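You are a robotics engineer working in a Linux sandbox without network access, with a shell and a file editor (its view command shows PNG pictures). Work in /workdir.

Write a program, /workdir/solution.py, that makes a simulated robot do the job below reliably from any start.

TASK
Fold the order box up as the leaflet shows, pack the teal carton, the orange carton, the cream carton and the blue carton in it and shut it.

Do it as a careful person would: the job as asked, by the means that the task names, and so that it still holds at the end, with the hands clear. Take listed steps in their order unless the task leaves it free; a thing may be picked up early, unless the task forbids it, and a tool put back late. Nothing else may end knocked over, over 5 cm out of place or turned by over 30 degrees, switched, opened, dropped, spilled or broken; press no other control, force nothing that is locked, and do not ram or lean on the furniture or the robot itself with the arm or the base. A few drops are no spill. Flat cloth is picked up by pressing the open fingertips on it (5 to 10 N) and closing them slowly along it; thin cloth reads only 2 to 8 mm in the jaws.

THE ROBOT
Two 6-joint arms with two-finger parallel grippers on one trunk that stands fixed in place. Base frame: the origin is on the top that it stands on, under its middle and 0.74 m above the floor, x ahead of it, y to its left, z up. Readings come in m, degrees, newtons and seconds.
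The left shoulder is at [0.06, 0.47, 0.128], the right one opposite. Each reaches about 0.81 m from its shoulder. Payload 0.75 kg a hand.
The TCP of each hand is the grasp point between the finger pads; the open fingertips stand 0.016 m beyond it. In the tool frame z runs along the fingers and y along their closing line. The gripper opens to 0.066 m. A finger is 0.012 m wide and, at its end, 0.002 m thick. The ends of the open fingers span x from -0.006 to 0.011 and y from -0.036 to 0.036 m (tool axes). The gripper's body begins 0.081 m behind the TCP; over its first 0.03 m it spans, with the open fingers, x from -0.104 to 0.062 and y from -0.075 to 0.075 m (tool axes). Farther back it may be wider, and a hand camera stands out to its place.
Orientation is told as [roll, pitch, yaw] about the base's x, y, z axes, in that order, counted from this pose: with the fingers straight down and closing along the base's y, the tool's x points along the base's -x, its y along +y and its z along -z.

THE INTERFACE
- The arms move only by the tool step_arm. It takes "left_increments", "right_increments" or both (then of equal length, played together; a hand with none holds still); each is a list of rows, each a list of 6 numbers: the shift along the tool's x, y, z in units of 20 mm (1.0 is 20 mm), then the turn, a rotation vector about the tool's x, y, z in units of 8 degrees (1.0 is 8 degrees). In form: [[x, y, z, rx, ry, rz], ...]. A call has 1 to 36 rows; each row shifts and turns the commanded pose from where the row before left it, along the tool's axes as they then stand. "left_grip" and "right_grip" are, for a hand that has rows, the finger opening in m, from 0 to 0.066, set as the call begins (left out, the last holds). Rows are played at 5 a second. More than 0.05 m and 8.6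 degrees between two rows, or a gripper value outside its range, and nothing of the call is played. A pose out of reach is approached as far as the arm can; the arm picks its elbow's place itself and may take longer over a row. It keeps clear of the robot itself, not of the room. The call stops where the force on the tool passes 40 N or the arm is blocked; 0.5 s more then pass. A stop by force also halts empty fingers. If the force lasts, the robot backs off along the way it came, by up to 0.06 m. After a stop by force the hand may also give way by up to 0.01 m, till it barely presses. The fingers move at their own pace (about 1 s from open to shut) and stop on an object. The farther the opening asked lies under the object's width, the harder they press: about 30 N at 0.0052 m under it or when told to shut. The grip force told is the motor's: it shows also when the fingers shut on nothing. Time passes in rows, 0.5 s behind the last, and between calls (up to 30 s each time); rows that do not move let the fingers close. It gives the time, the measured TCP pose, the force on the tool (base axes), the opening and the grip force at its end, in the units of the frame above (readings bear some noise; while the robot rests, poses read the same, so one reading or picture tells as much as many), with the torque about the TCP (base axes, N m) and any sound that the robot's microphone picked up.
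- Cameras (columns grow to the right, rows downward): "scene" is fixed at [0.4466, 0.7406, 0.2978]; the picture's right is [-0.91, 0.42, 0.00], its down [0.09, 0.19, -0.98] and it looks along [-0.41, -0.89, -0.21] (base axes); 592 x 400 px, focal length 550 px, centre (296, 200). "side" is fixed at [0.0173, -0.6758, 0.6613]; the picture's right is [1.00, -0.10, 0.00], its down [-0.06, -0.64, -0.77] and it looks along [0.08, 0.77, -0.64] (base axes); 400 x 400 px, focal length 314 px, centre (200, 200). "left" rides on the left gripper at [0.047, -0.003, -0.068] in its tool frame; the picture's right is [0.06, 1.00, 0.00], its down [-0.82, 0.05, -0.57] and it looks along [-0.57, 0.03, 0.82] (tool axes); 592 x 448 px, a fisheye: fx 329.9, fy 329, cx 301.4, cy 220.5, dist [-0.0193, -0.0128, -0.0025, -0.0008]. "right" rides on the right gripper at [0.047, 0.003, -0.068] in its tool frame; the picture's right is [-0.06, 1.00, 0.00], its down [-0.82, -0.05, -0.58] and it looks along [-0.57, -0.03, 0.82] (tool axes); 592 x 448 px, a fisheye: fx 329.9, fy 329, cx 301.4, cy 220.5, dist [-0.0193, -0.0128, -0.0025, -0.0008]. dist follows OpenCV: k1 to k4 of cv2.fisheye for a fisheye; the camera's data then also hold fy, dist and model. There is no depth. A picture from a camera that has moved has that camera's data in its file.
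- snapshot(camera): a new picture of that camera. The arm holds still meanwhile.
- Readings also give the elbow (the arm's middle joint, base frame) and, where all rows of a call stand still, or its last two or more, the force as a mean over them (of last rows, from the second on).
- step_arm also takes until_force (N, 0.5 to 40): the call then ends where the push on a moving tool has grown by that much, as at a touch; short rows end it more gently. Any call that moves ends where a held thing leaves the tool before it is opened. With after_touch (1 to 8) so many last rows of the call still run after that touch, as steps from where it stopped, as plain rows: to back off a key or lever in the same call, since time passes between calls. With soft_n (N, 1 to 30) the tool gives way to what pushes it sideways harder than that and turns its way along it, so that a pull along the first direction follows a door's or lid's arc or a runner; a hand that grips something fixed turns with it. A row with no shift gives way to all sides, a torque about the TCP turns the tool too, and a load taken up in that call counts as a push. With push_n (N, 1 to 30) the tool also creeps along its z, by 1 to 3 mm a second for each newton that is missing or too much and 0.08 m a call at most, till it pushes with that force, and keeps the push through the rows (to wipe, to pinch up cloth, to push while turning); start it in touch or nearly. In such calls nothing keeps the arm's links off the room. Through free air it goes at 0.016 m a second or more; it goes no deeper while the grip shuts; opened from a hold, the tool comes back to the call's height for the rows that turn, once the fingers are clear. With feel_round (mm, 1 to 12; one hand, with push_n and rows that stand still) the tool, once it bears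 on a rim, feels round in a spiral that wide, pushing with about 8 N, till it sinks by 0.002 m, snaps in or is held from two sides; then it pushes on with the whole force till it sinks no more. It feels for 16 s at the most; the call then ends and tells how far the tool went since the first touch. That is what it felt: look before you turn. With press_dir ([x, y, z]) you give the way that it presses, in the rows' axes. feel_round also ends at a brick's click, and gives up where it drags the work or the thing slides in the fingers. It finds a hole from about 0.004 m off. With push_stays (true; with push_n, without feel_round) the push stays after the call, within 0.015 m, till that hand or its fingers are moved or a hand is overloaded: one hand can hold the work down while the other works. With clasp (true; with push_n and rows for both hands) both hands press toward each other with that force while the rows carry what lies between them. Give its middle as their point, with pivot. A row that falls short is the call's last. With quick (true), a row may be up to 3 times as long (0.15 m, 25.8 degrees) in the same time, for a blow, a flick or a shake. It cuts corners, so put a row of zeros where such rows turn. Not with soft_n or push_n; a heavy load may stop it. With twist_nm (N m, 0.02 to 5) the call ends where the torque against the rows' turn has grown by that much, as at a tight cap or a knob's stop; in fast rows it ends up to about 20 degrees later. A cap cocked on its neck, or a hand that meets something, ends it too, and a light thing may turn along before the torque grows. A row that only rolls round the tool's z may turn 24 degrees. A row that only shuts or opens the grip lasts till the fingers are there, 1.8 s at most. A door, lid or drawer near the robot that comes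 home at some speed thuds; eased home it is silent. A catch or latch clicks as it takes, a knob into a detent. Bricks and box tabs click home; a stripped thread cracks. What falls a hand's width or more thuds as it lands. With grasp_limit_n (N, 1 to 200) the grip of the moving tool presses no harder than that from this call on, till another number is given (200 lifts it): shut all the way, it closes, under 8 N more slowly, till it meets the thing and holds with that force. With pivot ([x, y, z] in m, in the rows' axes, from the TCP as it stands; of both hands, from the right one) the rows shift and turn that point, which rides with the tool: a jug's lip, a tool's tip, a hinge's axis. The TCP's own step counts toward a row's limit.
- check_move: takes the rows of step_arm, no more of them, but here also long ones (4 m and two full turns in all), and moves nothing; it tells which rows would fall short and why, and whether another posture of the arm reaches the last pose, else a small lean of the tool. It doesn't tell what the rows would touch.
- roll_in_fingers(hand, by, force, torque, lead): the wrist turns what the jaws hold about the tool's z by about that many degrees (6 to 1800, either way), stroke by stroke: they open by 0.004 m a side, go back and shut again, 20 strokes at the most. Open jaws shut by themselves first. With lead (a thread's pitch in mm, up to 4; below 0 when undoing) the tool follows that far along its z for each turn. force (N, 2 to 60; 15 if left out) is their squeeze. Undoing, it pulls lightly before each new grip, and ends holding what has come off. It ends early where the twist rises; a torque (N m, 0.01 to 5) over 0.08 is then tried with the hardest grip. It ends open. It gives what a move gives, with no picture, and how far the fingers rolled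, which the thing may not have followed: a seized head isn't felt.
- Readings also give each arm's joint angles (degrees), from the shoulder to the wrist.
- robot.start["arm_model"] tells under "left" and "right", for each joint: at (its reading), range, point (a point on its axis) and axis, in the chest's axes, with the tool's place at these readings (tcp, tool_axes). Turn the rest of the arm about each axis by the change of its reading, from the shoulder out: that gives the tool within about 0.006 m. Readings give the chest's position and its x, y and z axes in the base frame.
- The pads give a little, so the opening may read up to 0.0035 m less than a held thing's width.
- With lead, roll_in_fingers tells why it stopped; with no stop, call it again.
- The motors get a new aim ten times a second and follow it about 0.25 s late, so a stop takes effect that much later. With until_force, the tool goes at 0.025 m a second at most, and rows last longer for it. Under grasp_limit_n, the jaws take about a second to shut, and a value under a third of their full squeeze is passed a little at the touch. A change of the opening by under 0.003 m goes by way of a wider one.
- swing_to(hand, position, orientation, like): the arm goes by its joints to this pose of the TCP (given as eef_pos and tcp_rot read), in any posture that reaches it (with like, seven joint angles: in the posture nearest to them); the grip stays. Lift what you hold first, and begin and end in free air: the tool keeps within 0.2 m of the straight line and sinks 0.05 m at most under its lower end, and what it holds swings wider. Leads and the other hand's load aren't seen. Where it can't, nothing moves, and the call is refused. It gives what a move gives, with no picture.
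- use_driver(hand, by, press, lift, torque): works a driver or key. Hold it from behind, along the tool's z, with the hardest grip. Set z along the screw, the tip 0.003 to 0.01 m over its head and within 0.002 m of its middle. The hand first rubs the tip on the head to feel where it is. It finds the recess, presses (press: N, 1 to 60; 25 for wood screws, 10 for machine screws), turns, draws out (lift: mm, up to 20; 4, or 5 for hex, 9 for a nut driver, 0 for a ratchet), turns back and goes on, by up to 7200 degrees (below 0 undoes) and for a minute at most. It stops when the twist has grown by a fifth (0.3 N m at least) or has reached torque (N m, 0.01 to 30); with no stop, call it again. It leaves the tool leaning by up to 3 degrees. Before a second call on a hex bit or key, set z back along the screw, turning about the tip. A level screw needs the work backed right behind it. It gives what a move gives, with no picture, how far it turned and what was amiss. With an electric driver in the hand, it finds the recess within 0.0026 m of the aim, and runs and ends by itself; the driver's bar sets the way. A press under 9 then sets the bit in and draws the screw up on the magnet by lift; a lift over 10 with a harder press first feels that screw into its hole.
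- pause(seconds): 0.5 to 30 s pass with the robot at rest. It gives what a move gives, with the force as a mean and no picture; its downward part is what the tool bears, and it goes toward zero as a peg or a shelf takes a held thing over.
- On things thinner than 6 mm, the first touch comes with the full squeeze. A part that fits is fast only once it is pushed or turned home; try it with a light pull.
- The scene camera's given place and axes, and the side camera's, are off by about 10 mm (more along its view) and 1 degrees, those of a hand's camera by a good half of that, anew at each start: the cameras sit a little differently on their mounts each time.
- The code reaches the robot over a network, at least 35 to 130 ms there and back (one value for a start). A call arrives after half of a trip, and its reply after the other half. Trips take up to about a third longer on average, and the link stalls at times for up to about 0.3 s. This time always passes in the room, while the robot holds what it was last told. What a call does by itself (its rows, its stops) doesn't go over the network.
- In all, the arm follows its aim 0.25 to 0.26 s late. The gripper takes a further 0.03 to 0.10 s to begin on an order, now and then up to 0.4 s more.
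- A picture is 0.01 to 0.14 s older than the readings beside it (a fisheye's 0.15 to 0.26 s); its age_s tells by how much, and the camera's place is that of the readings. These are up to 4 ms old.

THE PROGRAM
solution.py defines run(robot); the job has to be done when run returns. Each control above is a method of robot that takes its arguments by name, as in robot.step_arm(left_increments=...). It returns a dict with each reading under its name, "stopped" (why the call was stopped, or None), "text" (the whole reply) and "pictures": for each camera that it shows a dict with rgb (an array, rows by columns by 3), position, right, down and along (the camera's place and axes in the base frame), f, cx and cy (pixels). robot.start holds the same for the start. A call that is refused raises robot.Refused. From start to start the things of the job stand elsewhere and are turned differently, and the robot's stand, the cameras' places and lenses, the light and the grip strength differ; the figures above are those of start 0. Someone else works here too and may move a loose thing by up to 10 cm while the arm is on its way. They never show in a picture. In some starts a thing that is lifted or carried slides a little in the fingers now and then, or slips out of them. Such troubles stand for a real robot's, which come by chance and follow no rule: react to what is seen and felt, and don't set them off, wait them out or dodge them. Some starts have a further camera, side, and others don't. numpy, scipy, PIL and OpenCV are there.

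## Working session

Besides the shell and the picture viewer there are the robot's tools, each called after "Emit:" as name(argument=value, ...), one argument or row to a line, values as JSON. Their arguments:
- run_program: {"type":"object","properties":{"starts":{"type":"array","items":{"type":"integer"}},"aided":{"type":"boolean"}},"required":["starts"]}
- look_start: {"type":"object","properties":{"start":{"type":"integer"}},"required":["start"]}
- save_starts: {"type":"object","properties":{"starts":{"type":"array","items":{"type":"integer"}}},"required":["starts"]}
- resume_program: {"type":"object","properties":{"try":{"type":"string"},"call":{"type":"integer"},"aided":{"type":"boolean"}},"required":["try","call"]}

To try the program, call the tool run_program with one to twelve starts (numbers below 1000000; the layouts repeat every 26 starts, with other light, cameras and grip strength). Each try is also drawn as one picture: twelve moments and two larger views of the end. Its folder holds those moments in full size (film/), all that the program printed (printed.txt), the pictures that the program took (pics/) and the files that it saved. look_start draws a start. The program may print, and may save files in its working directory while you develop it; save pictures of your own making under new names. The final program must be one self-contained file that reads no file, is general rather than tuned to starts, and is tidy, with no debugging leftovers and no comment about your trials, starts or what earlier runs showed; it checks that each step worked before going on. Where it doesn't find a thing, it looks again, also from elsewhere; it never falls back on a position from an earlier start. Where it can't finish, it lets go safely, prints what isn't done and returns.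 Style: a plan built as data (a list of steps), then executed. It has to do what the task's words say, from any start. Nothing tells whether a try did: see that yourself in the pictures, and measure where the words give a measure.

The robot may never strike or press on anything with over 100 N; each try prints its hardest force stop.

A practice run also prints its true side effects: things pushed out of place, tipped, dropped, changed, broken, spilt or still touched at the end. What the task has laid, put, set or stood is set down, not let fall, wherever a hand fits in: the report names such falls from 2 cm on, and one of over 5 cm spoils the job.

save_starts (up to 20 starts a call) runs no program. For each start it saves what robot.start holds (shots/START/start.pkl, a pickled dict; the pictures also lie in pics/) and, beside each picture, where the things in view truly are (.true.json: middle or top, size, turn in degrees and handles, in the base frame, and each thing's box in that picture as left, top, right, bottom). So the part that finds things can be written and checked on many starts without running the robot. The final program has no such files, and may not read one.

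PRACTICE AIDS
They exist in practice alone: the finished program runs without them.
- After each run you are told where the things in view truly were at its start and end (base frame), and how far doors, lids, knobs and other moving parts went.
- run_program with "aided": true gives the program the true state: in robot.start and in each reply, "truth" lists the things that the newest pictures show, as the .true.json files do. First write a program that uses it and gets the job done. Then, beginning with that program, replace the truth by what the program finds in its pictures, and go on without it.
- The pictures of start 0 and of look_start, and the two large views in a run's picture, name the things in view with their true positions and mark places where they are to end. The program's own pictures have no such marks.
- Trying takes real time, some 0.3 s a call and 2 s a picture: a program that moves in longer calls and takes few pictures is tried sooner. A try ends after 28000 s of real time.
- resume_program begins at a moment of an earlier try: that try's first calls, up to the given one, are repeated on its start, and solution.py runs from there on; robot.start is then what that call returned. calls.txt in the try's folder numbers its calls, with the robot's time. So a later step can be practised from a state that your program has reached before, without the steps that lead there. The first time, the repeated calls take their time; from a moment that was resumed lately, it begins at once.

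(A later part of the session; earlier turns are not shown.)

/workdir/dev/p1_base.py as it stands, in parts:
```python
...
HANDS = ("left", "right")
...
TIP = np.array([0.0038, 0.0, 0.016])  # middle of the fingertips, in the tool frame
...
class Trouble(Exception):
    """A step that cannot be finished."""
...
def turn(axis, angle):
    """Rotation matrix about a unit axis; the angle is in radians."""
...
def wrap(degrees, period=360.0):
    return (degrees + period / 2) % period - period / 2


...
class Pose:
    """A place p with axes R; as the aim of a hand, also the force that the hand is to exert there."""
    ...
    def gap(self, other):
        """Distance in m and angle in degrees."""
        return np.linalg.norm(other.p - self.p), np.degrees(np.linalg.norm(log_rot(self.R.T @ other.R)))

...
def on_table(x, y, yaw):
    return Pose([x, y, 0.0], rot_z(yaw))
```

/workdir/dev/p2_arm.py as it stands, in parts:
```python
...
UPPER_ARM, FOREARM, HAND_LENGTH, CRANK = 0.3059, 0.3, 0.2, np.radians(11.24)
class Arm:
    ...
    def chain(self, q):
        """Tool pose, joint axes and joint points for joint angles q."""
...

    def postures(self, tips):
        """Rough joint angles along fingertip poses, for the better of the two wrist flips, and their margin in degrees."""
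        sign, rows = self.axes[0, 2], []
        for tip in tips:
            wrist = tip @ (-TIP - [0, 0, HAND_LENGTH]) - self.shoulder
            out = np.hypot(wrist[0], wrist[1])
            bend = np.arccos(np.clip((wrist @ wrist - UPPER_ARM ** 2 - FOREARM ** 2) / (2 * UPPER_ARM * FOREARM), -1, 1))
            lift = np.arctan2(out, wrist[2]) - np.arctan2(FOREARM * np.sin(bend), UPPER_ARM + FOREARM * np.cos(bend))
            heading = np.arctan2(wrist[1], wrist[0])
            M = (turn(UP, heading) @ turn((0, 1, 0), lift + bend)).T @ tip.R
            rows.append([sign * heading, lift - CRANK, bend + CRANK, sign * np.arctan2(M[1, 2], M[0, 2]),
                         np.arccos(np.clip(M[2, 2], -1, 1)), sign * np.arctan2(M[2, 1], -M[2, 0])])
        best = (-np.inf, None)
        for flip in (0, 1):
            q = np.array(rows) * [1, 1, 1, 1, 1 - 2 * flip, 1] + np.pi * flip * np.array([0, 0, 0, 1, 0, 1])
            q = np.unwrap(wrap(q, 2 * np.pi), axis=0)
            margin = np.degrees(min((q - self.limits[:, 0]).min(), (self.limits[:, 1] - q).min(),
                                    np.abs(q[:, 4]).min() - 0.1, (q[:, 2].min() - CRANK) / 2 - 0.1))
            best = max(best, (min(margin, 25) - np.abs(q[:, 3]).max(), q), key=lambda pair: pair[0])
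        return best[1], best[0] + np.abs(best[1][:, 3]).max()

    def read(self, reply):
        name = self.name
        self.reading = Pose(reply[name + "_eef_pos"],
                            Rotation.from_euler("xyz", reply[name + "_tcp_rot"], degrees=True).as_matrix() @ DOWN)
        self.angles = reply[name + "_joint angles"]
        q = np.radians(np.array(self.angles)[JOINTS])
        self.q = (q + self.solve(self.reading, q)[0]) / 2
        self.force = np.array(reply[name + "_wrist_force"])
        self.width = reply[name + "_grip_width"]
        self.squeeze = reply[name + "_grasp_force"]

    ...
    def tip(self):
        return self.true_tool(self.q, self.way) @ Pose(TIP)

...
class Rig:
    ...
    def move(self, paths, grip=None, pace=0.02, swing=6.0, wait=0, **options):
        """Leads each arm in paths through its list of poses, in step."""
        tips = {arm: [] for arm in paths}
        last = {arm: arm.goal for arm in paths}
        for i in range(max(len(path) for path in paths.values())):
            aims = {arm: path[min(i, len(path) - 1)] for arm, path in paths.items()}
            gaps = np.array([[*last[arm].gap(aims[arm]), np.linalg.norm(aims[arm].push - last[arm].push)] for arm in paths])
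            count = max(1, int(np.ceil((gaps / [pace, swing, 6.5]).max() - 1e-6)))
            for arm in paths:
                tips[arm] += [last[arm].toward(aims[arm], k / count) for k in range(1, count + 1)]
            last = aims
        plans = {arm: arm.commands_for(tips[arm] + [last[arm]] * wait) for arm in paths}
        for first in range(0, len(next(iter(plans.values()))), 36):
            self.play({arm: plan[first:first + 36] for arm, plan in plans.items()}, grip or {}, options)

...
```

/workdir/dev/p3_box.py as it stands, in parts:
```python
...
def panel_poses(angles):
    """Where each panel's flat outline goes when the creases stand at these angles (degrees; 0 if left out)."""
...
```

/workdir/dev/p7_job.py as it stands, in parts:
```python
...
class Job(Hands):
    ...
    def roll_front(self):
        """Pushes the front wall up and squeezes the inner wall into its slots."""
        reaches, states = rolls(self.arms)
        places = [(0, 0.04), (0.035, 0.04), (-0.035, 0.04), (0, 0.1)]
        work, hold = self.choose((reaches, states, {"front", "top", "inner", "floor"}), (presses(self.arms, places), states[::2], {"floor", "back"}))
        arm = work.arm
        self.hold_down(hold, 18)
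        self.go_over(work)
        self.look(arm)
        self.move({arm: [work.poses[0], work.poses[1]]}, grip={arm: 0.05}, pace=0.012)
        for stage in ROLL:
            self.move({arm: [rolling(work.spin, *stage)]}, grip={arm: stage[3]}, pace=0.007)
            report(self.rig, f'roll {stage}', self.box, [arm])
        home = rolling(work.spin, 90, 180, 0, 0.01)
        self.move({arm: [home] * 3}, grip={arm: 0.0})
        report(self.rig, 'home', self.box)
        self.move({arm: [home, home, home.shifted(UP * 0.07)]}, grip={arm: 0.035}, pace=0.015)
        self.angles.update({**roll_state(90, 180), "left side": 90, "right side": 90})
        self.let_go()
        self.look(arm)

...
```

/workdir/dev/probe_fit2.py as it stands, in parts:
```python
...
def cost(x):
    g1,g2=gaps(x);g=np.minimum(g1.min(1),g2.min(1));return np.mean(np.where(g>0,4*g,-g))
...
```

```bash
cd /workdir
mkdir -p old; cp -r dev old/dev_ctx4
python3 - <<'E'
s=open('dev/p2_arm.py').read()
a=s.index('    def postures(self, tips):');b=s.index('    def read(self, reply):')
s=s[:a]+'''    def postures(self, P, R):
        """Rough joint angles along runs of fingertip places and axes, for the better wrist flip, and their margin in degrees."""
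        sign, wrist = self.axes[0, 2], P + R @ (-TIP - [0, 0, HAND_LENGTH]) - self.shoulder
        bend = np.arccos(np.clip(((wrist ** 2).sum(axis=-1) - UPPER_ARM ** 2 - FOREARM ** 2) / (2 * UPPER_ARM * FOREARM), -1, 1))
        lift = (np.arctan2(np.hypot(wrist[..., 0], wrist[..., 1]), wrist[..., 2])
                - np.arctan2(FOREARM * np.sin(bend), UPPER_ARM + FOREARM * np.cos(bend)))
        heading = np.arctan2(wrist[..., 1], wrist[..., 0])
        c, s, C, S = (f(angle)[..., None] for angle in (heading, lift + bend) for f in (np.cos, np.sin))
        outward, y = c * R[..., 0, :] + s * R[..., 1, :], c * R[..., 1, :] - s * R[..., 0, :]
        x, z = C * outward - S * R[..., 2, :], S * outward + C * R[..., 2, :]
        q = np.stack([sign * heading, lift - CRANK, bend + CRANK, sign * np.arctan2(y[..., 2], x[..., 2]),
                      np.arccos(np.clip(z[..., 2], -1, 1)), sign * np.arctan2(z[..., 1], -z[..., 0])], axis=-1)
        q = wrap(np.array([q, q * [1, 1, 1, 1, -1, 1] + np.pi * np.array([0, 0, 0, 1, 0, 1])]), 2 * np.pi)
        q[..., 1:, :] = q[..., :1, :] + np.cumsum(wrap(np.diff(q, axis=-2), 2 * np.pi), axis=-2)
        margin = np.minimum(q - self.limits[:, 0], self.limits[:, 1] - q).min(axis=-1)
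        margin = np.degrees(np.minimum(margin, np.minimum(np.abs(q[..., 4]) - 0.22, bend / 2 - 0.1)).min(axis=-1))
        flipped = np.diff(np.minimum(margin, 25) - np.abs(q[..., 3]).max(axis=-1), axis=0)[0] > 0
        return np.where(flipped[..., None, None], q[1], q[0]), np.where(flipped, margin[1], margin[0])

    def joints_along(self, *tips):
        return self.postures(np.array([tip.p for tip in tips]), np.array([tip.R for tip in tips]))[0]

'''+s[b:]
s=s.replace('''            gaps = np.array([[*last[arm].gap(aims[arm]), np.linalg.norm(aims[arm].push - last[arm].push)] for arm in paths])
            count = max(1, int(np.ceil((gaps / [pace, swing, 6.5]).max() - 1e-6)))''','''            gaps = np.array([[*last[arm].gap(aims[arm]), np.linalg.norm(aims[arm].push - last[arm].push),
                              np.ptp(arm.joints_along(last[arm], aims[arm]), axis=0).max()] for arm in paths])
            count = max(1, int(np.ceil((gaps / [pace, swing, 6.5, 0.18]).max() - 1e-6)))''')
open('dev/p2_arm.py','w').write(s)
E
cat > dev/p5_room.py <<'E'


# ---------------------------------------------------------------- room to move

def shell(low, high, heights, top_low=None, top_high=None):
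    """Points on a tapered block of the hand; mm, across the fingertip frame and up from the fingertips."""
    sizes = np.r_[np.subtract(high, low), heights[1] - heights[0]]
    parts = np.stack(np.meshgrid(*(np.linspace(0, 1, int(size / 19) + 2) for size in sizes)), axis=-1).reshape(-1, 3)
    parts = parts[(parts % 1 == 0).any(axis=1)]
    a, b = (foot + np.subtract(top or foot, foot) * parts[:, 2:] for foot, top in ((low, top_low), (high, top_high)))
    return np.c_[a + (b - a) * parts[:, :2], -heights[0] - sizes[2] * parts[:, 2]] / 1000


FINGER = np.vstack([shell((-8, 0.5), (7, 4.5), (7, 65), (-32, 6), (23, 27)), shell((-32, 6), (23, 27), (77, 90), (-22, 8), (15, 27))])
BODY = np.vstack([shell((-30, -75), (16, 75), (90, 117)), shell((-45, -16), (28, 16), (132, 150)),
                  shell((-127, -27), (-45, 27), (110, 157)), shell((15, -11), (60, 11), (80, 110)),
                  [(0.04 * np.cos(a), 0.04 * np.sin(a), -h) for a in np.arange(0, 6.2, 0.63) for h in np.arange(0.165, 0.25, 0.02)]])
FINGERS = 2 * len(FINGER)
MAST = [((0, 0, 0), (0, 0, 0.08), 0.046), ((0, 0, 0.09), (-0.2, 0, 0.59), 0.022)]
FEET = [(Pose([0.06, 0.4425 * side, 0]), np.array([-0.117, -0.101, -1]), np.array([0.117, 0.101, 0.1])) for side in (1, -1)]
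ROOMY, TIGHT = 0.02, 0.004


def hand_points(width):
    """Points on the fingers, then on the hand's body, in the fingertip frame."""
    finger = FINGER + [0, width / 2, 0]
    return np.vstack([finger, finger * [1, -1, 1], BODY])


def arm_points(arm, q, tip, width):
    _, axes, joints = arm.chain(q)
    ring = 0.033 * np.array([turn(axes[3], angle) @ axes[2] for angle in np.arange(0, 6, 0.7)])
    return np.vstack([tip @ hand_points(width), (np.linspace(joints[2], joints[4], 16)[:, None] + ring).reshape(-1, 3)])


def gaps_to_rod(points, a, b, radius):
    along, off = np.subtract(b, a), points - a
    return np.linalg.norm(off - np.clip(off @ along / (along @ along), 0, 1)[..., None] * along, axis=-1) - radius


def gaps_to_block(points, pose, low, high):
    inside = (points - pose.p) @ pose.R
    off = np.maximum(np.maximum(low - inside, inside - high), 0)
    return np.sqrt(np.einsum("...i,...i", off, off))


def gap_between(points, others):
    return min(cKDTree(others).query(points, distance_upper_bound=2 * ROOMY)[0].min(), 2 * ROOMY)


def panel_blocks(box, angles):
    return {name: (box @ pose, np.r_[PANELS[name][3].min(axis=0), 0], np.r_[PANELS[name][3].max(axis=0), CARD])
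            for name, pose in panel_poses(angles).items()}


def box_points(angles):
    """Points round all panels, in the box frame."""
    return np.vstack([pose @ np.linspace([*a, CARD / 2], [*b, CARD / 2], int(np.linalg.norm(b - a) / 0.025) + 1, endpoint=False)
                      for name, pose in panel_poses(angles).items() for a, b in zip(PANELS[name][3], np.roll(PANELS[name][3], -1, 0))])


class Room:
    """The distance from any place to what stands round the box, and the stretch of x in which the table is."""
    CELL, LOW, HIGH = 0.004, np.array([-0.34, -0.62, 0.0]), np.array([0.7, 0.62, 0.32])

    def __init__(self, blocks, table):
        self.blocks, self.table = blocks, table
        grid = np.stack(np.meshgrid(*(np.arange(a, b, self.CELL, dtype=np.float32) for a, b in zip(self.LOW, self.HIGH)), indexing="ij"), -1)
        self.field = np.empty(grid.shape[:3], np.float32)
        for field, points in zip(self.field, grid):
            mast = [np.where(points[..., 2] > 0.014, gaps_to_rod(points, *rod), 1) for rod in MAST]  # flat card slides under it
            field[:] = np.min(mast + [gaps_to_block(points, *foot) for foot in FEET]
                              + [2 * gaps_to_block(points, *block) for block in blocks], axis=0)

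    def gaps(self, points, frame=Pose([0, 0, 0])):
        """Distances at points that are given in a frame."""
        cells = points.reshape(-1, 3) @ np.float32(frame.R.T / self.CELL) + np.float32((frame.p - self.LOW) / self.CELL + 0.5)
        return self.field.take(np.ravel_multi_index(cells.astype(int).T, self.field.shape, mode="clip")).reshape(points.shape[:-1])

    def for_box(self, box, points, borne):
        """Room round the box's points; 0 unless the table bears certain others."""
        x = (box @ borne)[:, 0]
        return self.gaps(points, box).min() if self.table[0] < x.min() and x.max() < self.table[1] else 0.0


class Reach:
    """One way for a hand to do a job: the fingertip poses that mark it (box frame), the opening and a style."""

    def __init__(self, poses, width, cost=0.0, **style):
        self.poses, self.width, self.cost = poses, width, cost
        self.__dict__.update(style)


class Ways:
    """The reaches that keep clear of the box, which passes through states meanwhile. The fingers may touch some panels."""

    def __init__(self, angles, reaches, states, touched):
        P, R = (np.array([[getattr(pose, part) for pose in reach.poses] for reach in reaches]) for part in "pR")
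        points = np.array([hand_points(reach.width) for reach in reaches])[:, None] @ R.swapaxes(2, 3) + P[:, :, None]
        room = np.minimum(ROOMY, points[:, :, FINGERS:, 2].min(axis=(1, 2)))
        for i, state in enumerate(states):
            for name, block in panel_blocks(Pose([0, 0, 0]), {**angles, **state}).items():
                if i < P.shape[1] + 1 or any(state.get(each) != states[i - 1].get(each) for each in PANELS):
                    gaps = gaps_to_block(points[:, min(i, P.shape[1] - 1)], *block)
                    room = np.minimum(room, 2 * gaps[:, FINGERS:].min(axis=1))
                    if name not in touched:
                        room = np.minimum(room, 4 * gaps[:, :FINGERS].min(axis=1))
        keep = room > TIGHT
        self.reaches, self.room, self.P, self.R = [r for r, k in zip(reaches, keep) if k], room[keep], P[keep], R[keep]
        self.points, self.cost = points[keep].astype(np.float32), np.array([reach.cost for reach in self.reaches])

    def rate(self, arm, box, room, wanted=True):
        """The least room of each reach, in m; a degree to a joint's limit counts as a millimetre."""
        least = np.where(wanted, self.room, 0)
        use = least > TIGHT
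        least[use] = np.minimum(least[use], arm.postures(box @ self.P[use], box.R @ self.R[use])[1] / 1000)
        use = least > TIGHT
        least[use] = np.minimum(least[use], room.gaps(self.points[use], box).min(axis=(1, 2), initial=1))
        return least

    def take(self, number, arm, box):
        """A reach as an arm would do it; None if the robot's own guard round its feet would stop it."""
        reach = copy.copy(self.reaches[number])
        reach.arm, tips = arm, [box @ pose for pose in reach.poses]
        reach.q = arm.joints_along(*tips)
        reach.points = np.vstack([arm_points(arm, q, tip, reach.width) for q, tip in zip(reach.q, tips)])
        as_read = np.vstack([arm.chain(q - arm.errors[:6])[0] @ (TIP + hand_points(reach.width)) for q in reach.q])
        return reach if min(gaps_to_block(as_read, *foot).min() for foot in FEET) > 0.002 else None


class Task:
    """The ways of a working hand, and perhaps of a holding one, for the box with certain angles."""

    def __init__(self, angles, work, hold=None, borne=(), hands=HANDS):
        self.work, self.hold, self.hands, self.apart = Ways(angles, *work), hold and Ways(angles, *hold), hands, {}
        self.swept = np.unique(np.vstack([box_points({**angles, **state}) for state in work[1]]).round(4), axis=0).astype(np.float32)
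        self.borne = np.array([(u, v, 0) for u, v in [*borne, *itertools.product((-0.08, 0.08), (-0.055, 0.055))]])

    def room_between(self, number):
        """Room between one working reach and each holding one."""
        if number not in self.apart:
            tree, points = cKDTree(self.work.points[number].reshape(-1, 3)), self.hold.points[:, 1]
            self.apart[number] = 1.5 * (tree.query(points, distance_upper_bound=0.022)[0].min(axis=1) - 0.008)
        return self.apart[number]

    def pairs(self, arms, box, room, fussy, count):
        """Some of the best choices: (merit, room, working arm, its reach's number, holding arm, its reach's number)."""
        found = []
        for arm, other in (arms, arms[::-1]):
            works = self.work.rate(arm, box, room, arm.name in self.hands)
            numbers = [i for i in np.argsort(fussy * self.work.cost - works) if works[i] > TIGHT][:count]
            if numbers and self.hold:
                holds = self.hold.rate(other, box, room, np.any([self.room_between(i) > TIGHT for i in numbers], axis=0))
            for i in numbers:
                rooms = np.minimum(np.minimum(holds, self.room_between(i)), works[i]) if self.hold else works[i:i + 1]
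                merits = np.where(rooms > TIGHT, rooms - fussy * (self.work.cost[i] + (self.hold.cost if self.hold else 0)), -1)
                found += [(merits[j], rooms[j], arm, i, other, j) for j in np.argsort(-merits)[:count] if rooms[j] > TIGHT]
        return sorted(found, key=lambda choice: -choice[0])

    def room_at(self, arms, box, room):
        """How much room the task has with the box at a place."""
        round_box = room.for_box(box, self.swept, self.borne)
        found = round_box > TIGHT and self.pairs(arms, box, room, 0.25, 4)
        return min(found[0][1], round_box) if found else 0.0

    def choose(self, arms, box, room):
        """The working and the holding reach."""
        for _, least, arm, i, other, j in self.pairs(arms, box, room, 1.0, 12):
            work, hold = self.work.take(i, arm, box), self.hold and self.hold.take(j, other, box)
            if work and (not self.hold or hold and gap_between(work.points, hold.points) > 0.01):
                work.room = least
                return work, hold
        raise Trouble("there is no room for the hands")


# The box has to be moved about for the hands to get at it. Its stations lie on a grid of x, y and yaw; costs are in seconds.
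STATIONS = np.arange(-0.06, 0.39, 0.02), np.arange(-0.28, 0.29, 0.02), np.arange(-180.0, 180, 10)
NEIGHBOURS = [(step, 0.5 * np.linalg.norm(step)) for step in itertools.product((-1, 0, 1), repeat=3) if any(step)]
MOVE_COST = 14.0


def station(cell):
    return on_table(*(axis[i] for axis, i in zip(STATIONS, cell)))


def cell_of(box):
    (xs, ys, yaws), (x, y, _) = STATIONS, box.p
    return np.abs(xs[1:-1] - x).argmin() + 1, np.abs(ys[1:-1] - y).argmin() + 1, np.abs(wrap(yaws - box.yaw)).argmin()


def over_stations(measure):
    shape = [len(axis) for axis in STATIONS]
    values = np.zeros(shape)
    values[1:-1, 1:-1] = np.reshape([measure(station((i + 1, j + 1, k))) for i, j, k in np.ndindex(*np.add(shape, [-2, -2, 0]))],
                                    np.add(shape, [-2, -2, 0]))
    return values


def cramp_cost(room):
    return np.where(room > TIGHT, 70 * (1 - np.minimum(room / ROOMY, 1)) ** 2, np.inf)


class Chart:
    """Where to have the box for a task, so that it and all later ones cost the least."""

    def __init__(self, task, angles, arms, room, later):
        self.task, self.later = task, later
        self.points, self.borne = box_points(angles).astype(np.float32), task.borne[-4:]
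        self.there = cramp_cost(over_stations(lambda box: task.room_at(arms, box, room))) + later
        self.toll = np.interp(over_stations(lambda box: room.for_box(box, self.points, self.borne)), [0, 0.005, 0.012, 0.024], [400, 30, 1, 0])
        self.toll[[0, -1]] = self.toll[:, [0, -1]] = np.inf
        self.effort = 1 if angles["left side"] > 50 else 3  # the flat blank is harder to move
        self.moving, before = self.there, None
        while not np.array_equal(self.moving, before):
            before = self.moving
            via = np.min([np.roll(before, step, (0, 1, 2)) + self.effort * price for step, price in NEIGHBOURS], axis=0)
            self.moving = np.minimum(self.there, via + self.toll)
        self.total = np.minimum(self.there, self.moving + self.effort * MOVE_COST)

    def route(self, box):
        """The stations that lead from the box's place to the best one."""
        cells = [cell_of(box)]
        while self.moving[cells[-1]] < self.there[cells[-1]]:
            options = [(tuple(np.add(cells[-1], step) % self.there.shape), price) for step, price in NEIGHBOURS]
            cells.append(min(options, key=lambda option: self.moving[option[0]] + self.effort * option[1])[0])
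        return [station(cell) for cell in cells[1:] or cells]
E
sed -i '1i import copy\nimport itertools\n' dev/p1_base.py; head -12 dev/p1_base.py
```

```text
import copy
import itertools

import numpy as np
import cv2
from scipy.ndimage import gaussian_filter, map_coordinates
from scipy.optimize import least_squares
from scipy.spatial import cKDTree
from scipy.spatial.transform import Rotation

HANDS = ("left", "right")
DOWN = np.diag([-1.0, 1.0, -1.0])
```

```bash
cd /workdir; wc -l dev/p*_*.py; grep -n "def postures" -A3 dev/p2_arm.py | head; tail -5 dev/p5_room.py
```

```text
  108 dev/p1_base.py
  237 dev/p2_arm.py
   72 dev/p3_box.py
  183 dev/p4_vision.py
  226 dev/p5_room.py
  176 dev/p6_ways.py
  350 dev/p7_job.py
   17 dev/probe_fit.py
   21 dev/probe_fit2.py
 1390 total
84:    def postures(self, P, R):
85-        """Rough joint angles along runs of fingertip places and axes, for the better wrist flip, and their margin in degrees."""
86-        sign, wrist = self.axes[0, 2], P + R @ (-TIP - [0, 0, HAND_LENGTH]) - self.shoulder
87-        bend = np.arccos(np.clip(((wrist ** 2).sum(axis=-1) - UPPER_ARM ** 2 - FOREARM ** 2) / (2 * UPPER_ARM * FOREARM), -1, 1))
        cells = [cell_of(box)]
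        while self.moving[cells[-1]] < self.there[cells[-1]]:
            options = [(tuple(np.add(cells[-1], step) % self.there.shape), price) for step, price in NEIGHBOURS]
            cells.append(min(options, key=lambda option: self.moving[option[0]] + self.effort * option[1])[0])
        return [station(cell) for cell in cells[1:] or cells]
```

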